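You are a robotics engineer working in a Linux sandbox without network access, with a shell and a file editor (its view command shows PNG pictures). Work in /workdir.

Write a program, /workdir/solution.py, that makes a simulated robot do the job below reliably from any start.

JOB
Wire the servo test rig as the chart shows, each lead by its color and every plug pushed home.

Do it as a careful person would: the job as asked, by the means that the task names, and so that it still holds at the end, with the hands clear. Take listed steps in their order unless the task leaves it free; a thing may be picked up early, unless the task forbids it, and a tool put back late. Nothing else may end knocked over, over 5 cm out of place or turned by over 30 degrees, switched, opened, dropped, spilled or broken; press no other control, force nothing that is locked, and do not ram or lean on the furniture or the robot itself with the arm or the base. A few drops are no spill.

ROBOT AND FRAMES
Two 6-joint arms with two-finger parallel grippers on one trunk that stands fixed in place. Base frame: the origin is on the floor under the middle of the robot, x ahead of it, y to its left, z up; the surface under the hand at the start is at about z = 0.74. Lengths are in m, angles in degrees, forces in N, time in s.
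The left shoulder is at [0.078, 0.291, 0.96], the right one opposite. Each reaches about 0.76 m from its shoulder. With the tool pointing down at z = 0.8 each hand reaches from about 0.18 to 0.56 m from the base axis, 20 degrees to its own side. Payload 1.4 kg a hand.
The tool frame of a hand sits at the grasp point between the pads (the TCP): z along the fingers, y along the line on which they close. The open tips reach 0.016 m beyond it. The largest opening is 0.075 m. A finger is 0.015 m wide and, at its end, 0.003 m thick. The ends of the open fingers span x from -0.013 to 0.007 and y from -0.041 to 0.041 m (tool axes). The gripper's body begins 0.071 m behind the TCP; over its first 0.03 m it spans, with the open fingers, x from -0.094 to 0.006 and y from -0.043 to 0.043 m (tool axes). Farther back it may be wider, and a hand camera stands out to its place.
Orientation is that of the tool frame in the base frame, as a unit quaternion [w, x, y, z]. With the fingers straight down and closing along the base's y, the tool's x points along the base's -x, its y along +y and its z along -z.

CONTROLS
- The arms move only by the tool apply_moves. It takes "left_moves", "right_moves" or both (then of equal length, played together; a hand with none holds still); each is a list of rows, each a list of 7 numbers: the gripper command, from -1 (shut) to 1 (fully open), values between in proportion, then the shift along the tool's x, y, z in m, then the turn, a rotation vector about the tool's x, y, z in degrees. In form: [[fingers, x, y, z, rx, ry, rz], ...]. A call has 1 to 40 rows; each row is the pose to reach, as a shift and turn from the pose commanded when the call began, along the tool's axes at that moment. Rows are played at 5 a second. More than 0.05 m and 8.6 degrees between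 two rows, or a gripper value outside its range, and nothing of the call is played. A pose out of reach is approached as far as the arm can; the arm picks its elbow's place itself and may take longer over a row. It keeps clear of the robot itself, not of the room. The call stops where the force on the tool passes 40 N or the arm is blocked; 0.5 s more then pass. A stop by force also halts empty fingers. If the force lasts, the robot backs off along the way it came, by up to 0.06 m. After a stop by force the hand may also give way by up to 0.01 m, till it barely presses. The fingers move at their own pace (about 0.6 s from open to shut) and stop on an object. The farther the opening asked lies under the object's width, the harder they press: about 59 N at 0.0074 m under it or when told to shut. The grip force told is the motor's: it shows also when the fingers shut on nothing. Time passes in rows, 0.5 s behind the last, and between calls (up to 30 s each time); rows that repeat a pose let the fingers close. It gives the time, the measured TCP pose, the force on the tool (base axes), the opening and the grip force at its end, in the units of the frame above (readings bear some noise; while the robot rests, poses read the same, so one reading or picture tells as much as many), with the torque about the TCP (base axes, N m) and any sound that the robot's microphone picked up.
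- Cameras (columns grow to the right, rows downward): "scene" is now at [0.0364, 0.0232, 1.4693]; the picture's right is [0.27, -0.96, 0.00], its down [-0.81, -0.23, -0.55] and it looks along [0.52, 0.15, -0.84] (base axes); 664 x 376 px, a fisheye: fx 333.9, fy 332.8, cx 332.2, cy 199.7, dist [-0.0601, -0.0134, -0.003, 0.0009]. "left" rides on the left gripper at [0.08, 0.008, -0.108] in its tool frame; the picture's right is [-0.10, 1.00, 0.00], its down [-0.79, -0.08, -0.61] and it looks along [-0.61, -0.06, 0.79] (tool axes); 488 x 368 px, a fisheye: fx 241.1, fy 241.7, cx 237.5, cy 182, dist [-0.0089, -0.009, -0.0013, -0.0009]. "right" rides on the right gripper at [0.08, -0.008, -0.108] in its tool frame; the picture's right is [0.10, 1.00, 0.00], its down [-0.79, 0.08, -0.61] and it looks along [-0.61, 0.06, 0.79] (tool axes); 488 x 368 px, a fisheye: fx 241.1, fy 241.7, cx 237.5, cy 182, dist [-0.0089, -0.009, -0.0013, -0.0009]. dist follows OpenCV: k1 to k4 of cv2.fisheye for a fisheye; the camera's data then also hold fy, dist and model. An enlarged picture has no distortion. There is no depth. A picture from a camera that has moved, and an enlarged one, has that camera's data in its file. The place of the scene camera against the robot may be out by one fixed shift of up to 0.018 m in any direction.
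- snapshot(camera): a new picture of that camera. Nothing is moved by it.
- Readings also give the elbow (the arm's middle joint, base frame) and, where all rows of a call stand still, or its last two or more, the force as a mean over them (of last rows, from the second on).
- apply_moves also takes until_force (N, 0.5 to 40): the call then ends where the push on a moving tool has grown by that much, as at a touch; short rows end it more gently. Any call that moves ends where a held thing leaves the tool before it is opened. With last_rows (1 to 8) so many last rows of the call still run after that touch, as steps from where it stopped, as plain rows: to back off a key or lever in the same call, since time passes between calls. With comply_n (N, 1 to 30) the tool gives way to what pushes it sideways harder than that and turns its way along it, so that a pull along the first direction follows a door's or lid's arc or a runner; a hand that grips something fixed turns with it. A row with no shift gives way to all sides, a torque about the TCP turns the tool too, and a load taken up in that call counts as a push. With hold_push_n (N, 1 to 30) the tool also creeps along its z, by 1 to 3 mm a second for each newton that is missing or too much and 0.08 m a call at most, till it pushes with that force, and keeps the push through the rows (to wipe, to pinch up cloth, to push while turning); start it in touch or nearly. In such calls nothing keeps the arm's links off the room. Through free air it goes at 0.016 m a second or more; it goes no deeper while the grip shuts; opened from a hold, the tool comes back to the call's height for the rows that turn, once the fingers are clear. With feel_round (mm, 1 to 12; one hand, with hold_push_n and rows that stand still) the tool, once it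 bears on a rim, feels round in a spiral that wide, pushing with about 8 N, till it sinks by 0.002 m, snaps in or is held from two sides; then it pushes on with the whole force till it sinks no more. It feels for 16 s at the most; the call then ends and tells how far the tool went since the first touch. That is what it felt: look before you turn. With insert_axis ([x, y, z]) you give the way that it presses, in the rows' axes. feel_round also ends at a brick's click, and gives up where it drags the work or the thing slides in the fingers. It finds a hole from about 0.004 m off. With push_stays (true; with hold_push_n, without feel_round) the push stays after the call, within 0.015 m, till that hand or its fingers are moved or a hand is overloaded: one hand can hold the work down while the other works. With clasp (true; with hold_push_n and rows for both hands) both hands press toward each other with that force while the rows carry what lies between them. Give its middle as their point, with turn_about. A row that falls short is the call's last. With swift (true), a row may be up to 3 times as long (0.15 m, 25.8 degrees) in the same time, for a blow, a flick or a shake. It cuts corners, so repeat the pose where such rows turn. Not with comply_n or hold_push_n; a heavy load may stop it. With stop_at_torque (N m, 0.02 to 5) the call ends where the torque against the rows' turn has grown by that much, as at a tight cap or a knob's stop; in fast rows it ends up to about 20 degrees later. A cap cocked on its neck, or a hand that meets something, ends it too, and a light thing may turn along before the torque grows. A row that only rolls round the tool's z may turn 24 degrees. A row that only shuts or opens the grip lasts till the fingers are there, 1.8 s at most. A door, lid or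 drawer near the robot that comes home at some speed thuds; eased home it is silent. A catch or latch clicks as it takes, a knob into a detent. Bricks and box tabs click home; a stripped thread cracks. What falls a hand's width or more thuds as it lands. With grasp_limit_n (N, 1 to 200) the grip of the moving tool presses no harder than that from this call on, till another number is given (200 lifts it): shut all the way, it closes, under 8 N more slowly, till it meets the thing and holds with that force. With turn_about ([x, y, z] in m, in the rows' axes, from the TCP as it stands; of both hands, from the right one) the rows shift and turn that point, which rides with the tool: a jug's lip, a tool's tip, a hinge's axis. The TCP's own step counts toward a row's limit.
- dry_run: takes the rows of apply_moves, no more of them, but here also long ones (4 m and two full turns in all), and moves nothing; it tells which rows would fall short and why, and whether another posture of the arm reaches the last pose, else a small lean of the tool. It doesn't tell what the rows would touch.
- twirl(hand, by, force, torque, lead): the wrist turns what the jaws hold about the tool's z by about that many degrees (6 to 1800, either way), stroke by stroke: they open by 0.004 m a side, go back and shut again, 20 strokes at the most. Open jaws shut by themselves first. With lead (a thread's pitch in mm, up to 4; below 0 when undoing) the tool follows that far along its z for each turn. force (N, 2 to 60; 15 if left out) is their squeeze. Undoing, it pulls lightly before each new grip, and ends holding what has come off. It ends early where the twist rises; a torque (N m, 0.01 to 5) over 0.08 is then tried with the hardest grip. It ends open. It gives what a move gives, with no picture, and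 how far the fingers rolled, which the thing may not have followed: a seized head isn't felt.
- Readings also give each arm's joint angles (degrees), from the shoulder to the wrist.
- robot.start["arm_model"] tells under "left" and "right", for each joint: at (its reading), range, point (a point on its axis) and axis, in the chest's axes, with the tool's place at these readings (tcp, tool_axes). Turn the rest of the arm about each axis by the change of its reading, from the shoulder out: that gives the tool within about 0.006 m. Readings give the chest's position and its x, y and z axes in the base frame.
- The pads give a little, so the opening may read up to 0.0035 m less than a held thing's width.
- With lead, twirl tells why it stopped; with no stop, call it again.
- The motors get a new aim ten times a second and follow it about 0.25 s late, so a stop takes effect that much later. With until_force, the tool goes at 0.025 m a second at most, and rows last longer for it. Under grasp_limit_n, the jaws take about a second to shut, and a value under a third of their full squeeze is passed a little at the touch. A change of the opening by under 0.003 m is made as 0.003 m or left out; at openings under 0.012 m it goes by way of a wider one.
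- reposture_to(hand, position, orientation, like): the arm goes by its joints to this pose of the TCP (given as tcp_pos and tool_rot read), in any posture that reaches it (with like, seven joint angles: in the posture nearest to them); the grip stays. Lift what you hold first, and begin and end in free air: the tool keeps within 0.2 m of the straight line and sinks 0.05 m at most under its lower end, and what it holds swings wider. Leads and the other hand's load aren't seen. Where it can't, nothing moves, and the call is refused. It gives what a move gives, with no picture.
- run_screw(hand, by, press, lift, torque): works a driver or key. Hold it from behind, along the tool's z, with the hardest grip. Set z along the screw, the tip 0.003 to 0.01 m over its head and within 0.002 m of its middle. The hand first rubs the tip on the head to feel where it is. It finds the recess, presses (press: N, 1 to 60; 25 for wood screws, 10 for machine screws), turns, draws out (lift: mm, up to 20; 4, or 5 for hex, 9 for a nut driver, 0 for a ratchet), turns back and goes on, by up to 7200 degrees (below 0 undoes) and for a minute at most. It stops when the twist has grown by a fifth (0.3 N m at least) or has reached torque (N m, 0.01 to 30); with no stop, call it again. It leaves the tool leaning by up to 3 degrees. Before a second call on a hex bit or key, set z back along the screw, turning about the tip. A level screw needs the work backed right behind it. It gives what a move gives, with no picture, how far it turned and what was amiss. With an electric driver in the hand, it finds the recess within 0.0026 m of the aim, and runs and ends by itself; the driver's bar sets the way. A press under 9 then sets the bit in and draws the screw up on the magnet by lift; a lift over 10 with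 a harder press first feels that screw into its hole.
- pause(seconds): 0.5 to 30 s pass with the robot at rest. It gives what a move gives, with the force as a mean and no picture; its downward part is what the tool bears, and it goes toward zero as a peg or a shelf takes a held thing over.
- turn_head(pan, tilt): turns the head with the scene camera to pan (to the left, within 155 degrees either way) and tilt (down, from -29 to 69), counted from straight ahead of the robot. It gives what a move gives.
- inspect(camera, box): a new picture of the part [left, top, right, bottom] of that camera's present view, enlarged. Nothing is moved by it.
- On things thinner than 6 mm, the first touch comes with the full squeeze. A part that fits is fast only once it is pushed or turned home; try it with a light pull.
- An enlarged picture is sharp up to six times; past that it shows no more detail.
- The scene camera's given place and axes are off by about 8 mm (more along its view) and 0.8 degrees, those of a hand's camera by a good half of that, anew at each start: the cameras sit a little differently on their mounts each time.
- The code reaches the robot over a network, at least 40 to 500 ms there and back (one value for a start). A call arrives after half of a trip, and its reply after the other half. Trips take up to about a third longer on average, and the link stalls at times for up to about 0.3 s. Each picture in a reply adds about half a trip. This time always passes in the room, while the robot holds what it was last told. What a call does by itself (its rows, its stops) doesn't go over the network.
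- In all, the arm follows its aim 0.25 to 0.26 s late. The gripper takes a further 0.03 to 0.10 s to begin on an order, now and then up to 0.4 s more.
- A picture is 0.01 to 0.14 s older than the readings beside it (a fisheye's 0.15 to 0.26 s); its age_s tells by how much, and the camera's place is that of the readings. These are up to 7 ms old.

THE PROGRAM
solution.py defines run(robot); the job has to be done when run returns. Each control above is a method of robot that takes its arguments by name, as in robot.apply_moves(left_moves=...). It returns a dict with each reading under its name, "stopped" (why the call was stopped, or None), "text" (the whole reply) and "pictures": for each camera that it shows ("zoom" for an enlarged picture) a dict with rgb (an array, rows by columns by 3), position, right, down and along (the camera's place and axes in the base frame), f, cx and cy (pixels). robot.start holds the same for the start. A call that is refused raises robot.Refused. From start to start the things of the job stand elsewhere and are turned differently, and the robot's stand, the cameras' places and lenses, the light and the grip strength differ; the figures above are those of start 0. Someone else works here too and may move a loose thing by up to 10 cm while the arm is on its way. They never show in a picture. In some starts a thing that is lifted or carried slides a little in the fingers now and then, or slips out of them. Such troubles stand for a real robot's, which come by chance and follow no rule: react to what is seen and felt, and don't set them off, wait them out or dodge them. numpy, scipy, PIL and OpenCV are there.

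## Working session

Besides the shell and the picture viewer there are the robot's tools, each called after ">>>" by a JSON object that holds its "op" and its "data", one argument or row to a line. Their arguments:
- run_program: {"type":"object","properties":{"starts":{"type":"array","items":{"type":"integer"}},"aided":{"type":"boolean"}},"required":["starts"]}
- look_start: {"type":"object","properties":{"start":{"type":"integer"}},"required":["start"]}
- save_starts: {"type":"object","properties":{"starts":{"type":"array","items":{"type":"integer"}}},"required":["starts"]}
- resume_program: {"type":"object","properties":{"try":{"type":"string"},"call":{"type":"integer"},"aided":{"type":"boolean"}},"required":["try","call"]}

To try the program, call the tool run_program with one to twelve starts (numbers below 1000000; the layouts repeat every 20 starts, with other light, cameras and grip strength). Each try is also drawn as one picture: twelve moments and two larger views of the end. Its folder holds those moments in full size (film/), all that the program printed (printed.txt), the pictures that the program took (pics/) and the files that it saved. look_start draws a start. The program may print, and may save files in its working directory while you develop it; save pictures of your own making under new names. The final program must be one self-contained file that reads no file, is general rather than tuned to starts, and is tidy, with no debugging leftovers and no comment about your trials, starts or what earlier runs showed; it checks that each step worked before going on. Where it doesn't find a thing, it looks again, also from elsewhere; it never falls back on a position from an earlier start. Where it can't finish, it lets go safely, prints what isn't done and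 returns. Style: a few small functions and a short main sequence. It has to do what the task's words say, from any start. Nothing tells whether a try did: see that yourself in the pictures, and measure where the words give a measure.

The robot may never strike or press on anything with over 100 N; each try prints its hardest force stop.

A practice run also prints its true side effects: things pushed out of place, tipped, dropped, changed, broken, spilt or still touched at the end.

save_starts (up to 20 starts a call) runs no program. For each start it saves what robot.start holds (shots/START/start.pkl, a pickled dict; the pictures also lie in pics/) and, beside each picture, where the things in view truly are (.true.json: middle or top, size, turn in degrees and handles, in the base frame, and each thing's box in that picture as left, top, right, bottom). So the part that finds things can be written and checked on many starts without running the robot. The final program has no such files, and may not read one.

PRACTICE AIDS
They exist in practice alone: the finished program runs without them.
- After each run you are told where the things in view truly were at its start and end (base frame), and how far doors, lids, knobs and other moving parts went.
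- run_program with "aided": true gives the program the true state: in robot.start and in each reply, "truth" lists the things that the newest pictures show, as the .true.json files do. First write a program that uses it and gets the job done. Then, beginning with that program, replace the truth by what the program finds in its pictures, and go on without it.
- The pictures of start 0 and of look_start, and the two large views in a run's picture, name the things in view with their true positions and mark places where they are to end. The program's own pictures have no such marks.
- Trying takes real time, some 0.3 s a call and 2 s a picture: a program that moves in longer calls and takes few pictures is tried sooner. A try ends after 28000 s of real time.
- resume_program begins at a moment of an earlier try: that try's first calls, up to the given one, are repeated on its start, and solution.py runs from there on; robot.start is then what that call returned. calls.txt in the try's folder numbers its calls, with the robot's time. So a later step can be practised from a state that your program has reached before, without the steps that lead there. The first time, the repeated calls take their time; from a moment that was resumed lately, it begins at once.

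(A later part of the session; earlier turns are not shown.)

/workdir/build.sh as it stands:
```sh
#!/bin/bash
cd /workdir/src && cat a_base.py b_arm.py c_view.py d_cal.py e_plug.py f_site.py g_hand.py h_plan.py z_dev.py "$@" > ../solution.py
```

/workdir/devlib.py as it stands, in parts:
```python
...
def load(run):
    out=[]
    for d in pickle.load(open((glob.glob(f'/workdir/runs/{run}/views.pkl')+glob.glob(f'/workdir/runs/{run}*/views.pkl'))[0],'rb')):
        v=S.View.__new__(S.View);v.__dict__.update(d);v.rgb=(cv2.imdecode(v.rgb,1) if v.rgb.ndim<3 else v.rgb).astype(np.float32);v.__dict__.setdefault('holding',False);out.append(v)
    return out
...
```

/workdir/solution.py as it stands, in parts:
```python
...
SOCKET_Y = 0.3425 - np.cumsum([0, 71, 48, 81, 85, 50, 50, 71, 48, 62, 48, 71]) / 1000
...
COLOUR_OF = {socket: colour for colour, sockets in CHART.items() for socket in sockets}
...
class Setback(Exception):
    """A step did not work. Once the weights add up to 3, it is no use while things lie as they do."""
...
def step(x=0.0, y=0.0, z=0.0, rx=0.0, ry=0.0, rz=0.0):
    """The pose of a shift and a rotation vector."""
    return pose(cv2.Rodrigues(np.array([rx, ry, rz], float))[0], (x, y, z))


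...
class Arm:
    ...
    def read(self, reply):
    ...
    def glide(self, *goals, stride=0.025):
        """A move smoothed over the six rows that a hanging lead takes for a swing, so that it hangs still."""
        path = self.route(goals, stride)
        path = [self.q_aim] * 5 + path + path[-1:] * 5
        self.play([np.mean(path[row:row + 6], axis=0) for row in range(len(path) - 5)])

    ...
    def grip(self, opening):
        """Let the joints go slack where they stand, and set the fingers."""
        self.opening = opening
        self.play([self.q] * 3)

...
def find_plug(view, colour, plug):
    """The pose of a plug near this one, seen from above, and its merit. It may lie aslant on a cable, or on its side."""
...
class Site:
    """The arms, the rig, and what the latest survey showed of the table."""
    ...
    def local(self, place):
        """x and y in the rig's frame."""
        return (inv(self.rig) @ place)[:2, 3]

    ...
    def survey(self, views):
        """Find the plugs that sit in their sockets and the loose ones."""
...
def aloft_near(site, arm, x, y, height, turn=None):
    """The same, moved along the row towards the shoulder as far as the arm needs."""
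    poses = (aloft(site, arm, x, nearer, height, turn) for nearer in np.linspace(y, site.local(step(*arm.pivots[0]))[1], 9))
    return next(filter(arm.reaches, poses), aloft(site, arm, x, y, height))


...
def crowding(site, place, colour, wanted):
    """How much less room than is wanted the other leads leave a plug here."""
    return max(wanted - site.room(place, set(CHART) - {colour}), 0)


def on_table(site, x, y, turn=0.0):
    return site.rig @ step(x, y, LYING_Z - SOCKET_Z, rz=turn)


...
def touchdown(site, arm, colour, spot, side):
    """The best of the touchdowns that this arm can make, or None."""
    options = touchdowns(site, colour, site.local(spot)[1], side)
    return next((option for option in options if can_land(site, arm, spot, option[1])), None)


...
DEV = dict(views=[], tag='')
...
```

View /workdir/tmp/a.png

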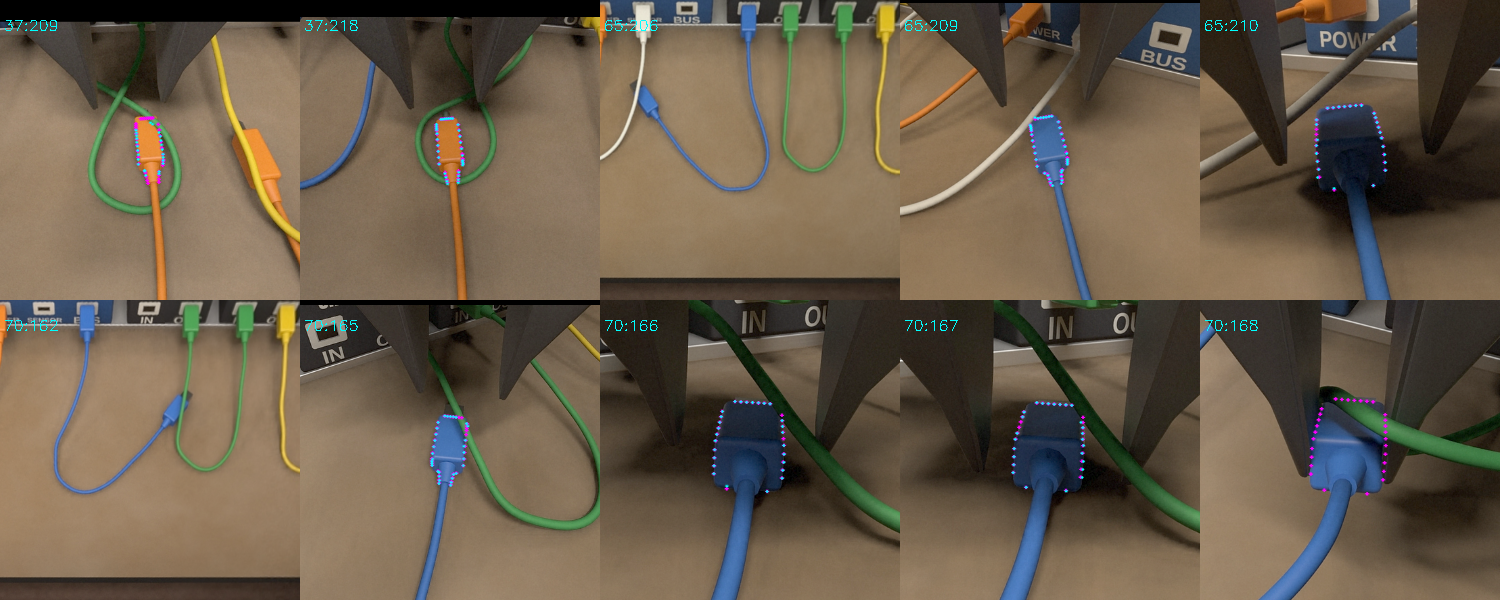

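```bash
cd /workdir && cat > src/x_drop.py <<'E'


# stress: drop one hoisted lead, and land the others without an offset
import random
_hoist, _before = hoist, landing_before
def hoist(site, arm, foot):
    rnd = random.Random(int(abs(site.rig[1, 3]) * 1e7))
    DEV['hoists'] = DEV.get('hoists', 0) + 1
    if DEV['hoists'] != rnd.choice((1, 2, 3)):
        return _hoist(site, arm, foot)
    x, y = site.local(foot)
    height = rnd.choice((0.2, 0.3, 0.41))
    arm.glide(step(z=0.06) @ arm.tool, aloft_near(site, arm, x + 0.025, y, height, 0), stride=0.02)
    arm.grip(0.04)
    arm.hold = None
    raise Setback('DROPPED from %.2f' % height)
def touchdowns(site, colour, y, side):
    return sorted((10 * crowding(site, on_table(site, -0.13, y + side * lies, side * 0.5), colour, 0.04)
                   + abs(aside - 0.11) / 2 + (abs(y + side * lies) > 0.55), side * aside)
                  for aside, lies in ((0.06, 0.075), (0.09, 0.09), (0.12, 0.105), (0.16, 0.14), (0.2, 0.175)))
def landing_before(site, arm, socket, side):
    spot = on_table(site, -0.095, SOCKET_Y[socket])
    down = touchdown(site, arm, COLOUR_OF[socket], spot, side)
    return down and (down[0], spot, down[1])
E
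./build.sh x_drop.py && python3 -m pyflakes solution.py 2>/dev/null | head
cat > tmp/t4.py <<'E'
from devlib import *
import re
run='028_start69'; V=load(run); L=open(f'/workdir/runs/{run}/log.txt').read()
S.dev_print=print
s=Site.__new__(Site); s.depths={}; s.setbacks=Counter(); s.arms=[]
for i,w in ((105,[0,1,8,9,11]),(115,[0,1,8,9,11])):
    s.rig=V[i].rig; s.wired=set(w); s.survey(V[i:i+3]); print(s.wired,s.seated,s.undone)
v=V[108]; print(find_plug(v,'yellow',v.plug)[1]); v=load('028_start64')[42]; print(find_plug(v,'green',v.plug)[1])
E
./py tmp/t4.py | cut -c1-150
```

```text
   red seats [[0.97, -0.9], [0.92, -1.0]] []
   orange seats [[0.17], [0.19]] [(0.98, -60, -26, -4), (0.98, -67, -93, -4)]
   white seats [[0.26], [0.36]] [(0.96, -95, -418, 0), (0.94, -91, -497, -7)]
   blue seats [[0.24], [0.19]] [(0.93, -121, 471, 15), (0.93, -95, 417, 15)]
   green seats [[0.96, 0.1], [0.92, -0.1]] []
   yellow seats [[0.21], [0.81, -0.6]] [(0.9, -102, -234, 38)]
{0, 1, 8, 9, 11} {0, 1, 8, 9, 11} [2, 3, 4, 5, 6, 7, 10]
   red seats [[0.97, -1.0], [0.93, -1.1]] []
   orange seats [[0.17], [0.18]] [(0.98, -67, -93, -4), (0.98, -60, -26, -4)]
   white seats [[0.26], [0.35]] [(0.96, -95, -418, 0), (0.94, -91, -497, -7)]
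   blue seats [[0.23], [0.19]] [(0.93, -121, 471, 15), (0.92, -95, 417, 15)]
CREPT green 9 -3.6517869626404575
   green seats [[0.96, 0.1], [0.85, -3.7]] []
   yellow seats [[0.19], [0.82, -0.3]] [(0.83, -97, -260, 26)]
{0, 1, 8, 11} {0, 1, 8, 9, 11} [2, 3, 4, 5, 6, 7, 9, 10]
   find0.02 #108 yellow score 0.89 share 0.89 [409.18 -78.02 747.22] [-0.18 -1.07] 39.8
   find0.10 #108 yellow score 0.90 share 0.56 [408.44 -78.07 747.11] [-66.04 -30.32] 40.5
   chosen #108 yellow score 0.87 share 0.00 [409.18 -78.02 747.22] [-0.18 -0.85] 39.8
0.8701968294391045
   find0.02 #42 green score 0.95 share 0.84 [352.38  11.47 746.28] [ -0.85 -11.3 ] 25.3
   find0.10 #42 green score 0.95 share 0.92 [352.04  11.34 746.83] [-1.47 -9.83] 25.3
   chosen #42 green score 0.87 share 0.00 [352.38  11.47 746.28] [-0.85  0.  ] 25.3
0.871806146851531
```

>>> {"op": "run_program", "data": {
  "starts": [40,42,46,48,53,54,57,58,59,49],
  "aided": true
}}

```text
start 40: the program ran to its end; ended at 1800 s after 807 calls; force stops 0; side effects: none; picture: runs/029_start40/film.png
truly, at the start (base frame, m): red lead middle [0.355, 0.222, 0.748]; red plug middle [0.423, 0.296, 0.747], turned -60.0 degrees; red plug middle [0.457, 0.238, 0.747], turned -60.0 degrees; orange lead middle [0.37, -0.027, 0.743]; orange plug middle [0.468, 0.011, 0.747], turned -88.0 degrees; orange plug middle [0.47, -0.057, 0.747], turned -88.0 degrees; white lead middle [0.321, -0.261, 0.743]; white plug middle [0.419, -0.229, 0.747], turned -91.0 degrees; white plug middle [0.418, -0.297, 0.747], turned -91.0 degrees; blue lead middle [0.247, 0.269, 0.743]; blue plug middle [0.335, 0.328, 0.747], turned -75.0 degrees; blue plug middle [0.352, 0.262, 0.747], turned -75.0 degrees; green lead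 middle [0.305, -0.17, 0.743]; green plug middle [0.401, -0.125, 0.747], turned -84.0 degrees; green plug middle [0.408, -0.193, 0.747], turned -84.0 degrees; yellow lead middle [0.3, 0.074, 0.743]
truly, at the end (base frame, m): red lead middle [0.41, 0.36, 0.763]; red plug middle [0.505, 0.39, 0.776], turned -90.0 degrees; red plug middle [0.505, 0.319, 0.776], turned -90.0 degrees; orange lead middle [0.415, 0.188, 0.757]; orange plug middle [0.504, 0.271, 0.775], turned -90.0 degrees; orange plug middle [0.505, 0.105, 0.776], turned -90.0 degrees; white lead middle [0.412, 0.123, 0.759]; white plug middle [0.504, 0.19, 0.776], turned -90.0 degrees; white plug middle [0.505, 0.055, 0.776], turned -90.0 degrees; blue lead middle [0.408, -0.027, 0.759]; blue plug middle [0.506, 0.005, 0.776], turned -90.0 degrees; blue plug middle [0.506, -0.066, 0.777], turned -90.0 degrees; green lead middle [0.45, -0.103, 0.773]; green plug middle [0.506, -0.114, 0.776], turned -91.0 degrees; green plug middle [0.506, -0.176, 0.776], turned -90.0 degrees; yellow lead middle [0.408, -0.261, 0.759]
All twelve plugs have snapped home and are seen in their sockets.

start 42: the program ran to its end; ended at 2113 s after 984 calls; force stops 0; side effects: none; picture: runs/029_start42/film.png
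truly, at the start (base frame, m): red lead middle [0.378, 0.316, 0.743]; red plug middle [0.476, 0.353, 0.747], turned -88.0 degrees; red plug middle [0.478, 0.285, 0.747], turned -88.0 degrees; orange lead middle [0.29, -0.027, 0.743]; orange plug middle [0.391, 0.001, 0.747], turned -93.0 degrees; orange plug middle [0.387, -0.067, 0.747], turned -93.0 degrees; white lead middle [0.226, -0.208, 0.742]; white plug middle [0.318, -0.159, 0.747], turned -81.0 degrees; white plug middle [0.328, -0.227, 0.747], turned -81.0 degrees; blue lead middle [0.258, 0.387, 0.743]; blue plug middle [0.364, 0.382, 0.747], turned -112.0 degrees; blue plug middle [0.339, 0.319, 0.747], turned -111.0 degrees; green lead middle [0.365, -0.165, 0.743]; green plug middle [0.459, -0.13, 0.747], turned -79.0 degrees; green plug middle [0.471, -0.197, 0.747], turned -80.0 degrees; yellow lead middle [0.361, 0.173, 0.743]
truly, at the end (base frame, m): red lead middle [0.408, 0.358, 0.758]; red plug middle [0.505, 0.39, 0.776], turned -90.0 degrees; red plug middle [0.505, 0.319, 0.775], turned -90.0 degrees; orange lead middle [0.415, 0.189, 0.757]; orange plug middle [0.504, 0.271, 0.775], turned -90.0 degrees; orange plug middle [0.505, 0.105, 0.776], turned -90.0 degrees; white lead middle [0.412, 0.119, 0.759]; white plug middle [0.504, 0.19, 0.776], turned -90.0 degrees; white plug middle [0.504, 0.055, 0.776], turned -90.0 degrees; blue lead middle [0.408, -0.033, 0.76]; blue plug middle [0.506, 0.005, 0.776], turned -90.0 degrees; blue plug middle [0.506, -0.067, 0.776], turned -87.0 degrees; green lead middle [0.41, -0.127, 0.759]; green plug middle [0.506, -0.114, 0.776], turned -90.0 degrees; green plug middle [0.506, -0.176, 0.776], turned -90.0 degrees; yellow lead middle [0.419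, -0.253, 0.761]
All twelve plugs have snapped home and are seen in their sockets.

start 46: the program ran to its end; ended at 3387 s after 1393 calls; force stops 2, the hardest at 40 N; side effects: none; picture: runs/029_start46/film.png
truly, at the start (base frame, m): red lead middle [0.359, 0.279, 0.743]; red plug middle [0.446, 0.337, 0.747], turned -75.0 degrees; red plug middle [0.463, 0.271, 0.747], turned -75.0 degrees; orange lead middle [0.315, 0.084, 0.743]; orange plug middle [0.418, 0.068, 0.747], turned -118.0 degrees; orange plug middle [0.387, 0.008, 0.747], turned -118.0 degrees; white lead middle [0.253, -0.183, 0.744]; white plug middle [0.355, -0.176, 0.747], turned -105.0 degrees; white plug middle [0.34, -0.24, 0.747], turned -103.0 degrees; blue lead middle [0.248, 0.392, 0.743]; blue plug middle [0.336, 0.451, 0.747], turned -75.0 degrees; blue plug middle [0.354, 0.386, 0.747], turned -75.0 degrees; green lead middle [0.248, -0.104, 0.744]; green plug middle [0.334, -0.042, 0.747], turned -74.0 degrees; green plug middle [0.353, -0.107, 0.747], turned -73.0 degrees; yellow lead middle [0.313, 0.194, 0.743]
truly, at the end (base frame, m): red lead middle [0.408, 0.408, 0.758]; red plug middle [0.504, 0.44, 0.776], turned -90.0 degrees; red plug middle [0.505, 0.369, 0.776], turned -90.0 degrees; orange lead middle [0.415, 0.236, 0.758]; orange plug middle [0.505, 0.321, 0.776], turned -90.0 degrees; orange plug middle [0.505, 0.155, 0.776], turned -90.0 degrees; white lead middle [0.423, 0.172, 0.763]; white plug middle [0.504, 0.24, 0.776], turned 90.0 degrees; white plug middle [0.504, 0.105, 0.776], turned 90.0 degrees; blue lead middle [0.41, 0.002, 0.756]; blue plug middle [0.504, 0.055, 0.776], turned -89.0 degrees; blue plug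 middle [0.506, -0.016, 0.776], turned -89.0 degrees; green lead middle [0.423, -0.08, 0.759]; green plug middle [0.506, -0.126, 0.776], turned -90.0 degrees; green plug middle [0.506, -0.064, 0.776], turned -89.0 degrees; yellow lead middle [0.418, -0.214, 0.759]
All twelve plugs have snapped home and are seen in their sockets.

start 48: the program ran to its end; ended at 2728 s after 1349 calls; force stops 0; side effects: none; picture: runs/029_start48/film.png
truly, at the start (base frame, m): red lead middle [0.274, 0.306, 0.743]; red plug middle [0.349, 0.383, 0.747], turned -60.0 degrees; red plug middle [0.373, 0.322, 0.747], turned -62.0 degrees; orange lead middle [0.379, 0.117, 0.743]; orange plug middle [0.463, 0.186, 0.747], turned -79.0 degrees; orange plug middle [0.476, 0.119, 0.747], turned -79.0 degrees; white lead middle [0.298, -0.258, 0.743]; white plug middle [0.364, -0.179, 0.747], turned -59.0 degrees; white plug middle [0.399, -0.237, 0.747], turned -59.0 degrees; blue lead middle [0.356, 0.431, 0.743]; blue plug middle [0.438, 0.494, 0.747], turned -67.0 degrees; blue plug middle [0.465, 0.432, 0.747], turned -67.0 degrees; green lead middle [0.263, -0.041, 0.743]; green plug middle [0.364, -0.009, 0.747], turned -91.0 degrees; green plug middle [0.363, -0.077, 0.747], turned -91.0 degrees; yellow lead middle [0.285, 0.202, 0.743]
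truly, at the end (base frame, m): red lead middle [0.408, 0.457, 0.759]; red plug middle [0.505, 0.49, 0.776], turned -90.0 degrees; red plug middle [0.505, 0.419, 0.776], turned -90.0 degrees; orange lead middle [0.417, 0.28, 0.758]; orange plug middle [0.504, 0.371, 0.775], turned -90.0 degrees; orange plug middle [0.505, 0.205, 0.776], turned -90.0 degrees; white lead middle [0.412, 0.223, 0.767]; white plug middle [0.504, 0.29, 0.776], turned -90.0 degrees; white plug middle [0.504, 0.155, 0.777], turned -90.0 degrees; blue lead middle [0.409, 0.058, 0.762]; blue plug middle [0.506, 0.034, 0.776], turned 90.0 degrees; blue plug middle [0.506, 0.105, 0.776], turned 90.0 degrees; green lead middle [0.409, -0.045, 0.759]; green plug middle [0.507, -0.014, 0.776], turned -90.0 degrees; green plug middle [0.507, -0.076, 0.776], turned -90.0 degrees; yellow lead middle [0.408, -0.164, 0.759]
All twelve plugs have snapped home and are seen in their sockets.

start 53: the program ran to its end; ended at 1632 s after 817 calls; force stops 0; side effects: none; picture: runs/029_start53/film.png
truly, at the start (base frame, m): red lead middle [0.248, 0.172, 0.743]; red plug middle [0.341, 0.221, 0.747], turned -81.0 degrees; red plug middle [0.351, 0.153, 0.747], turned -81.0 degrees; orange lead middle [0.377, -0.13, 0.743]; orange plug middle [0.474, -0.092, 0.747], turned -87.0 degrees; orange plug middle [0.478, -0.16, 0.747], turned -87.0 degrees; white lead middle [0.35, -0.332, 0.743]; white plug middle [0.453, -0.339, 0.747], turned -113.0 degrees; white plug middle [0.426, -0.402, 0.747], turned -113.0 degrees; blue lead middle [0.265, 0.32, 0.743]; blue plug middle [0.37, 0.334, 0.747], turned -101.0 degrees; blue plug middle [0.357, 0.267, 0.747], turned -101.0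 degrees; green lead middle [0.281, -0.214, 0.743]; green plug middle [0.359, -0.144, 0.747], turned -67.0 degrees; green plug middle [0.386, -0.207, 0.747], turned -67.0 degrees; yellow lead middle [0.36, 0.092, 0.743]
truly, at the end (base frame, m): red lead middle [0.408, 0.307, 0.759]; red plug middle [0.505, 0.34, 0.776], turned -90.0 degrees; red plug middle [0.505, 0.269, 0.776], turned -90.0 degrees; orange lead middle [0.488, 0.149, 0.773]; orange plug middle [0.505, 0.221, 0.776], turned -90.0 degrees; orange plug middle [0.505, 0.055, 0.776], turned -91.0 degrees; white lead middle [0.413, 0.068, 0.758]; white plug middle [0.505, 0.14, 0.776], turned -90.0 degrees; white plug middle [0.504, 0.005, 0.776], turned -90.0 degrees; blue lead middle [0.409, -0.075, 0.758]; blue plug middle [0.506, -0.045, 0.776], turned -90.0 degrees; blue plug middle [0.506, -0.116, 0.776], turned -90.0 degrees; green lead middle [0.408, -0.193, 0.759]; green plug middle [0.505, -0.163, 0.776], turned -94.0 degrees; green plug middle [0.506, -0.226, 0.776], turned -90.0 degrees; yellow lead middle [0.408, -0.308, 0.759]
All twelve plugs have snapped home and are seen in their sockets.

start 54: the program ran to its end; ended at 1629 s after 853 calls; force stops 1, the hardest at 40 N; side effects: none; picture: runs/029_start54/film.png
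truly, at the start (base frame, m): red lead middle [0.363, 0.221, 0.745]; red plug middle [0.467, 0.235, 0.747], turned -105.0 degrees; red plug middle [0.45, 0.169, 0.747], turned -105.0 degrees; orange lead middle [0.322, -0.135, 0.743]; orange plug middle [0.405, -0.074, 0.747], turned -72.0 degrees; orange plug middle [0.427, -0.138, 0.747], turned -73.0 degrees; white lead middle [0.328, -0.353, 0.743]; white plug middle [0.424, -0.314, 0.747], turned -87.0 degrees; white plug middle [0.428, -0.382, 0.747], turned -87.0 degrees; blue lead middle [0.255, 0.241, 0.743]; blue plug middle [0.355, 0.275, 0.747], turned -90.0 degrees; blue plug middle [0.355, 0.207, 0.747], turned -90.0 degrees; green lead middle [0.309, -0.218, 0.743]; green plug middle [0.409, -0.181, 0.747], turned -88.0 degrees; green plug middle [0.409, -0.249, 0.747], turned -90.0 degrees; yellow lead middle [0.305, 0.12, 0.743]
truly, at the end (base frame, m): red lead middle [0.41, 0.299, 0.758]; red plug middle [0.505, 0.34, 0.776], turned -90.0 degrees; red plug middle [0.505, 0.269, 0.775], turned -90.0 degrees; orange lead middle [0.415, 0.138, 0.758]; orange plug middle [0.505, 0.221, 0.776], turned -90.0 degrees; orange plug middle [0.505, 0.055, 0.776], turned -90.0 degrees; white lead middle [0.413, 0.068, 0.759]; white plug middle [0.505, 0.14, 0.776], turned -90.0 degrees; white plug middle [0.504, 0.005, 0.776], turned -90.0 degrees; blue lead middle [0.409, -0.076, 0.759]; blue plug middle [0.506, -0.045, 0.776], turned -90.0 degrees; blue plug middle [0.506, -0.116, 0.776], turned -89.0 degrees; green lead middle [0.409, -0.193, 0.759]; green plug middle [0.506, -0.164, 0.776], turned -90.0 degrees; green plug middle [0.506, -0.226, 0.776], turned -90.0 degrees; yellow lead middle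 [0.408, -0.312, 0.759]
All twelve plugs have snapped home and are seen in their sockets.

start 57: the program ran to its end; ended at 2452 s after 1131 calls; force stops 0; side effects: none; picture: runs/029_start57/film.png
truly, at the start (base frame, m): red lead middle [0.301, 0.32, 0.743]; red plug middle [0.397, 0.362, 0.747], turned -85.0 degrees; red plug middle [0.402, 0.294, 0.747], turned -85.0 degrees; orange lead middle [0.246, -0.009, 0.744]; orange plug middle [0.331, 0.057, 0.747], turned -69.0 degrees; orange plug middle [0.347, -0.007, 0.747], turned -68.0 degrees; white lead middle [0.253, -0.236, 0.743]; white plug middle [0.356, -0.228, 0.747], turned -104.0 degrees; white plug middle [0.339, -0.294, 0.747], turned -104.0 degrees; blue lead middle [0.308, 0.445, 0.743]; blue plug middle [0.393, 0.509, 0.747], turned -72.0 degrees; blue plug middle [0.414, 0.445, 0.747], turned -72.0 degrees; green lead middle [0.242, -0.076, 0.744]; green plug middle [0.342, -0.073, 0.747], turned -106.0 degrees; green plug middle [0.337, -0.118, 0.747], turned -99.0 degrees; yellow lead middle [0.311, 0.179, 0.743]
truly, at the end (base frame, m): red lead middle [0.358, 0.408, 0.758]; red plug middle [0.454, 0.44, 0.776], turned -90.0 degrees; red plug middle [0.455, 0.369, 0.776], turned -90.0 degrees; orange lead middle [0.365, 0.239, 0.761]; orange plug middle [0.455, 0.155, 0.776], turned 90.0 degrees; orange plug middle [0.455, 0.321, 0.776], turned 90.0 degrees; white lead middle [0.362, 0.173, 0.759]; white plug middle [0.454, 0.24, 0.776], turned -90.0 degrees; white plug middle [0.454, 0.105, 0.776], turned -90.0 degrees; blue lead middle [0.359, 0.014, 0.759]; blue plug middle [0.456, 0.055, 0.776], turned -90.0 degrees; blue plug middle [0.457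, -0.016, 0.776], turned -90.0 degrees; green lead middle [0.369, -0.093, 0.757]; green plug middle [0.456, -0.126, 0.776], turned -90.0 degrees; green plug middle [0.456, -0.064, 0.776], turned -90.0 degrees; yellow lead middle [0.359, -0.205, 0.758]
All twelve plugs have snapped home and are seen in their sockets.

start 58: the program ran to its end; ended at 2330 s after 1072 calls; force stops 0; side effects: none; picture: runs/029_start58/film.png
truly, at the start (base frame, m): red lead middle [0.344, 0.354, 0.743]; red plug middle [0.43, 0.413, 0.747], turned -75.0 degrees; red plug middle [0.448, 0.348, 0.747], turned -75.0 degrees; orange lead middle [0.338, 0.085, 0.744]; orange plug middle [0.43, 0.107, 0.747], turned -100.0 degrees; orange plug middle [0.442, 0.048, 0.747], turned -95.0 degrees; white lead middle [0.361, -0.207, 0.743]; white plug middle [0.463, -0.193, 0.747], turned -101.0 degrees; white plug middle [0.45, -0.26, 0.747], turned -101.0 degrees; blue lead middle [0.315, 0.531, 0.743]; blue plug middle [0.419, 0.552, 0.747], turned -97.0 degrees; blue plug middle [0.41, 0.485, 0.747], turned -97.0 degrees; green lead middle [0.338, -0.032, 0.743]; green plug middle [0.434, 0.01, 0.747], turned -85.0 degrees; green plug middle [0.44, -0.058, 0.747], turned -85.0 degrees; yellow lead middle [0.328, 0.158, 0.744]
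truly, at the end (base frame, m): red lead middle [0.408, 0.457, 0.758]; red plug middle [0.505, 0.49, 0.776], turned -90.0 degrees; red plug middle [0.505, 0.419, 0.776], turned -90.0 degrees; orange lead middle [0.423, 0.33, 0.758]; orange plug middle [0.505, 0.371, 0.776], turned 91.0 degrees; orange plug middle [0.42, 0.279, 0.749], turned -102.0 degrees; white lead middle [0.328, -0.311, 0.743]; white plug middle [0.423, -0.274, 0.747], turned -89.0 degrees; white plug middle [0.429, -0.354, 0.747], turned -98.0 degrees; blue lead middle [0.323, 0.584, 0.743]; blue plug middle [0.418, 0.634, 0.747], turned -77.0 degrees; blue plug middle [0.428, 0.562, 0.747], turned -87.0 degrees; green lead middle [0.409, -0.046, 0.759]; green plug middle [0.507, -0.014, 0.776], turned -90.0 degrees; green plug middle [0.506, -0.076, 0.776], turned -90.0 degrees; yellow lead middle [0.472, 0.104, 0.743]
Not done: no white plug is home in socket 4 from the left
Not done: no orange plug is home in socket 5 from the left
Not done: no white plug is home in socket 6 from the left
Not done: no blue plug is home in socket 7 from the left
Not done: no blue plug is home in socket 8 from the left
Not done: no yellow plug is home in socket 11 from the left
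Not done: no yellow plug is home in socket 12 from the left

start 59: the program ran to its end; ended at 1674 s after 865 calls; force stops 0; side effects: none; picture: runs/029_start59/film.png
truly, at the start (base frame, m): red lead middle [0.293, 0.328, 0.745]; red plug middle [0.39, 0.31, 0.747], turned -122.0 degrees; red plug middle [0.368, 0.25, 0.747], turned -117.0 degrees; orange lead middle [0.332, 0.011, 0.743]; orange plug middle [0.425, 0.035, 0.747], turned -84.0 degrees; orange plug middle [0.432, -0.033, 0.747], turned -84.0 degrees; white lead middle [0.32, -0.301, 0.743]; white plug middle [0.387, -0.222, 0.747], turned -59.0 degrees; white plug middle [0.422, -0.28, 0.747], turned -59.0 degrees; blue lead middle [0.327, 0.404, 0.744]; blue plug middle [0.427, 0.448, 0.747], turned -85.0 degrees; blue plug middle [0.428, 0.38, 0.747], turned -84.0 degrees; green lead middle [0.249, -0.114, 0.743]; green plug middle [0.32, -0.035, 0.747], turned -60.0 degrees; green plug middle [0.353, -0.095, 0.747], turned -60.0 degrees; yellow lead middle [0.309, 0.158, 0.743]
truly, at the end (base frame, m): red lead middle [0.409, 0.41, 0.758]; red plug middle [0.505, 0.44, 0.776], turned -90.0 degrees; red plug middle [0.505, 0.369, 0.776], turned -90.0 degrees; orange lead middle [0.417, 0.247, 0.758]; orange plug middle [0.504, 0.321, 0.775], turned -89.0 degrees; orange plug middle [0.505, 0.155, 0.776], turned -90.0 degrees; white lead middle [0.412, 0.174, 0.758]; white plug middle [0.504, 0.24, 0.776], turned -90.0 degrees; white plug middle [0.504, 0.105, 0.776], turned -90.0 degrees; blue lead middle [0.409, 0.012, 0.758]; blue plug middle [0.506, 0.055, 0.776], turned -90.0 degrees; blue plug middle [0.506, -0.016, 0.776], turned -90.0 degrees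; green lead middle [0.409, -0.095, 0.759]; green plug middle [0.507, -0.064, 0.776], turned -90.0 degrees; green plug middle [0.506, -0.126, 0.776], turned -90.0 degrees; yellow lead middle [0.408, -0.21, 0.759]
All twelve plugs have snapped home and are seen in their sockets.

start 49: the program ran to its end; ended at 2141 s after 916 calls; force stops 0; side effects: none; picture: runs/029_start49/film.png
truly, at the start (base frame, m): red lead middle [0.319, 0.335, 0.743]; red plug middle [0.404, 0.396, 0.747], turned -73.0 degrees; red plug middle [0.423, 0.331, 0.747], turned -73.0 degrees; orange lead middle [0.359, 0.098, 0.743]; orange plug middle [0.46, 0.122, 0.747], turned -96.0 degrees; orange plug middle [0.454, 0.054, 0.747], turned -96.0 degrees; white lead middle [0.317, -0.148, 0.743]; white plug middle [0.421, -0.144, 0.747], turned -107.0 degrees; white plug middle [0.401, -0.209, 0.747], turned -107.0 degrees; blue lead middle [0.249, 0.46, 0.743]; blue plug middle [0.344, 0.507, 0.747], turned -82.0 degrees; blue plug middle [0.353, 0.44, 0.747], turned -82.0 degrees; green lead middle [0.28, -0.063, 0.743]; green plug middle [0.366, -0.001, 0.747], turned -73.0 degrees; green plug middle [0.386, -0.066, 0.747], turned -73.0 degrees; yellow lead middle [0.303, 0.197, 0.743]
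truly, at the end (base frame, m): red lead middle [0.408, 0.459, 0.758]; red plug middle [0.504, 0.49, 0.776], turned -90.0 degrees; red plug middle [0.505, 0.419, 0.776], turned -90.0 degrees; orange lead middle [0.415, 0.289, 0.759]; orange plug middle [0.505, 0.371, 0.776], turned -90.0 degrees; orange plug middle [0.505, 0.205, 0.776], turned -11.0 degrees; white lead middle [0.412, 0.223, 0.758]; white plug middle [0.504, 0.29, 0.776], turned -90.0 degrees; white plug middle [0.504, 0.155, 0.776], turned -90.0 degrees; blue lead middle [0.408, 0.066, 0.759]; blue plug middle [0.506, 0.105, 0.776], turned -90.0 degrees; blue plug middle [0.506, 0.034, 0.776], turned -90.0 degrees; green lead middle [0.456, -0.081, 0.776]; green plug middle [0.506, -0.014, 0.776], turned -90.0 degrees; green plug middle [0.506, -0.077, 0.776], turned -88.0 degrees; yellow lead middle [0.408, -0.161, 0.758]
All twelve plugs have snapped home and are seen in their sockets.
```

```bash
cd /workdir && ls && wc -l src/*.py && cat build.sh && cat lg.sh
```

```text
build.sh
carries.py
devlib.py
ed.py
hangs.py
head.py
kin.py
lg.sh
mont.py
old
pics
pk.py
py
res.py
rigfit.py
runs
shots
solution.py
src
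start0
tmp
toy.py
   101 src/a_base.py
   183 src/b_arm.py
   146 src/c_view.py
   102 src/d_cal.py
   206 src/e_plug.py
   155 src/f_site.py
   356 src/g_hand.py
   343 src/h_plan.py
    48 src/x_carry.py
    31 src/x_data.py
    24 src/x_drop.py
    12 src/x_dry.py
   125 src/x_exp.py
    23 src/x_fric.py
    46 src/x_hang.py
    44 src/x_key.py
    18 src/x_land.py
    68 src/x_push.py
    52 src/x_res.py
   103 src/x_scan.py
    66 src/x_setup.py
    13 src/x_shake.py
    46 src/z_dev.py
  2311 total
#!/bin/bash
cd /workdir/src && cat a_base.py b_arm.py c_view.py d_cal.py e_plug.py f_site.py g_hand.py h_plan.py z_dev.py "$@" > ../solution.py
#!/bin/bash
# lg.sh run [first view]: one line per step
grep -hE "^(STEP|WIRE|TRANSFER|PRESS|DRAG|CREPT|SETBACK|END)" runs/$1/log.txt | awk '/^STEP/{printf "\nv%s ", $5; next} {sub(/\(the readings.*/,""); printf "%s; ", substr($0,1,95)}' | sed 's/  */ /g; s/\[ /[/g; s/\.\]/]/g; s/\. / /g; s/SETBACK [a-z]* /!! /; s/the [a-z]* plug //; s/bearing /b/; s/TRANSFER/T/; s/WIRE/W/; s/-> />/' | awk -v f=${2:-0} 'substr($1,2)+0>=f' | sed "s/the fingers do not get round.*/no fit/; s/does not sit right in the fingers/width/; s/does not lie free/covered/; s/ left / l /; s/ right / r /; s/\\.[0-9][0-9]* / /g" | cut -c1-110; echo
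```

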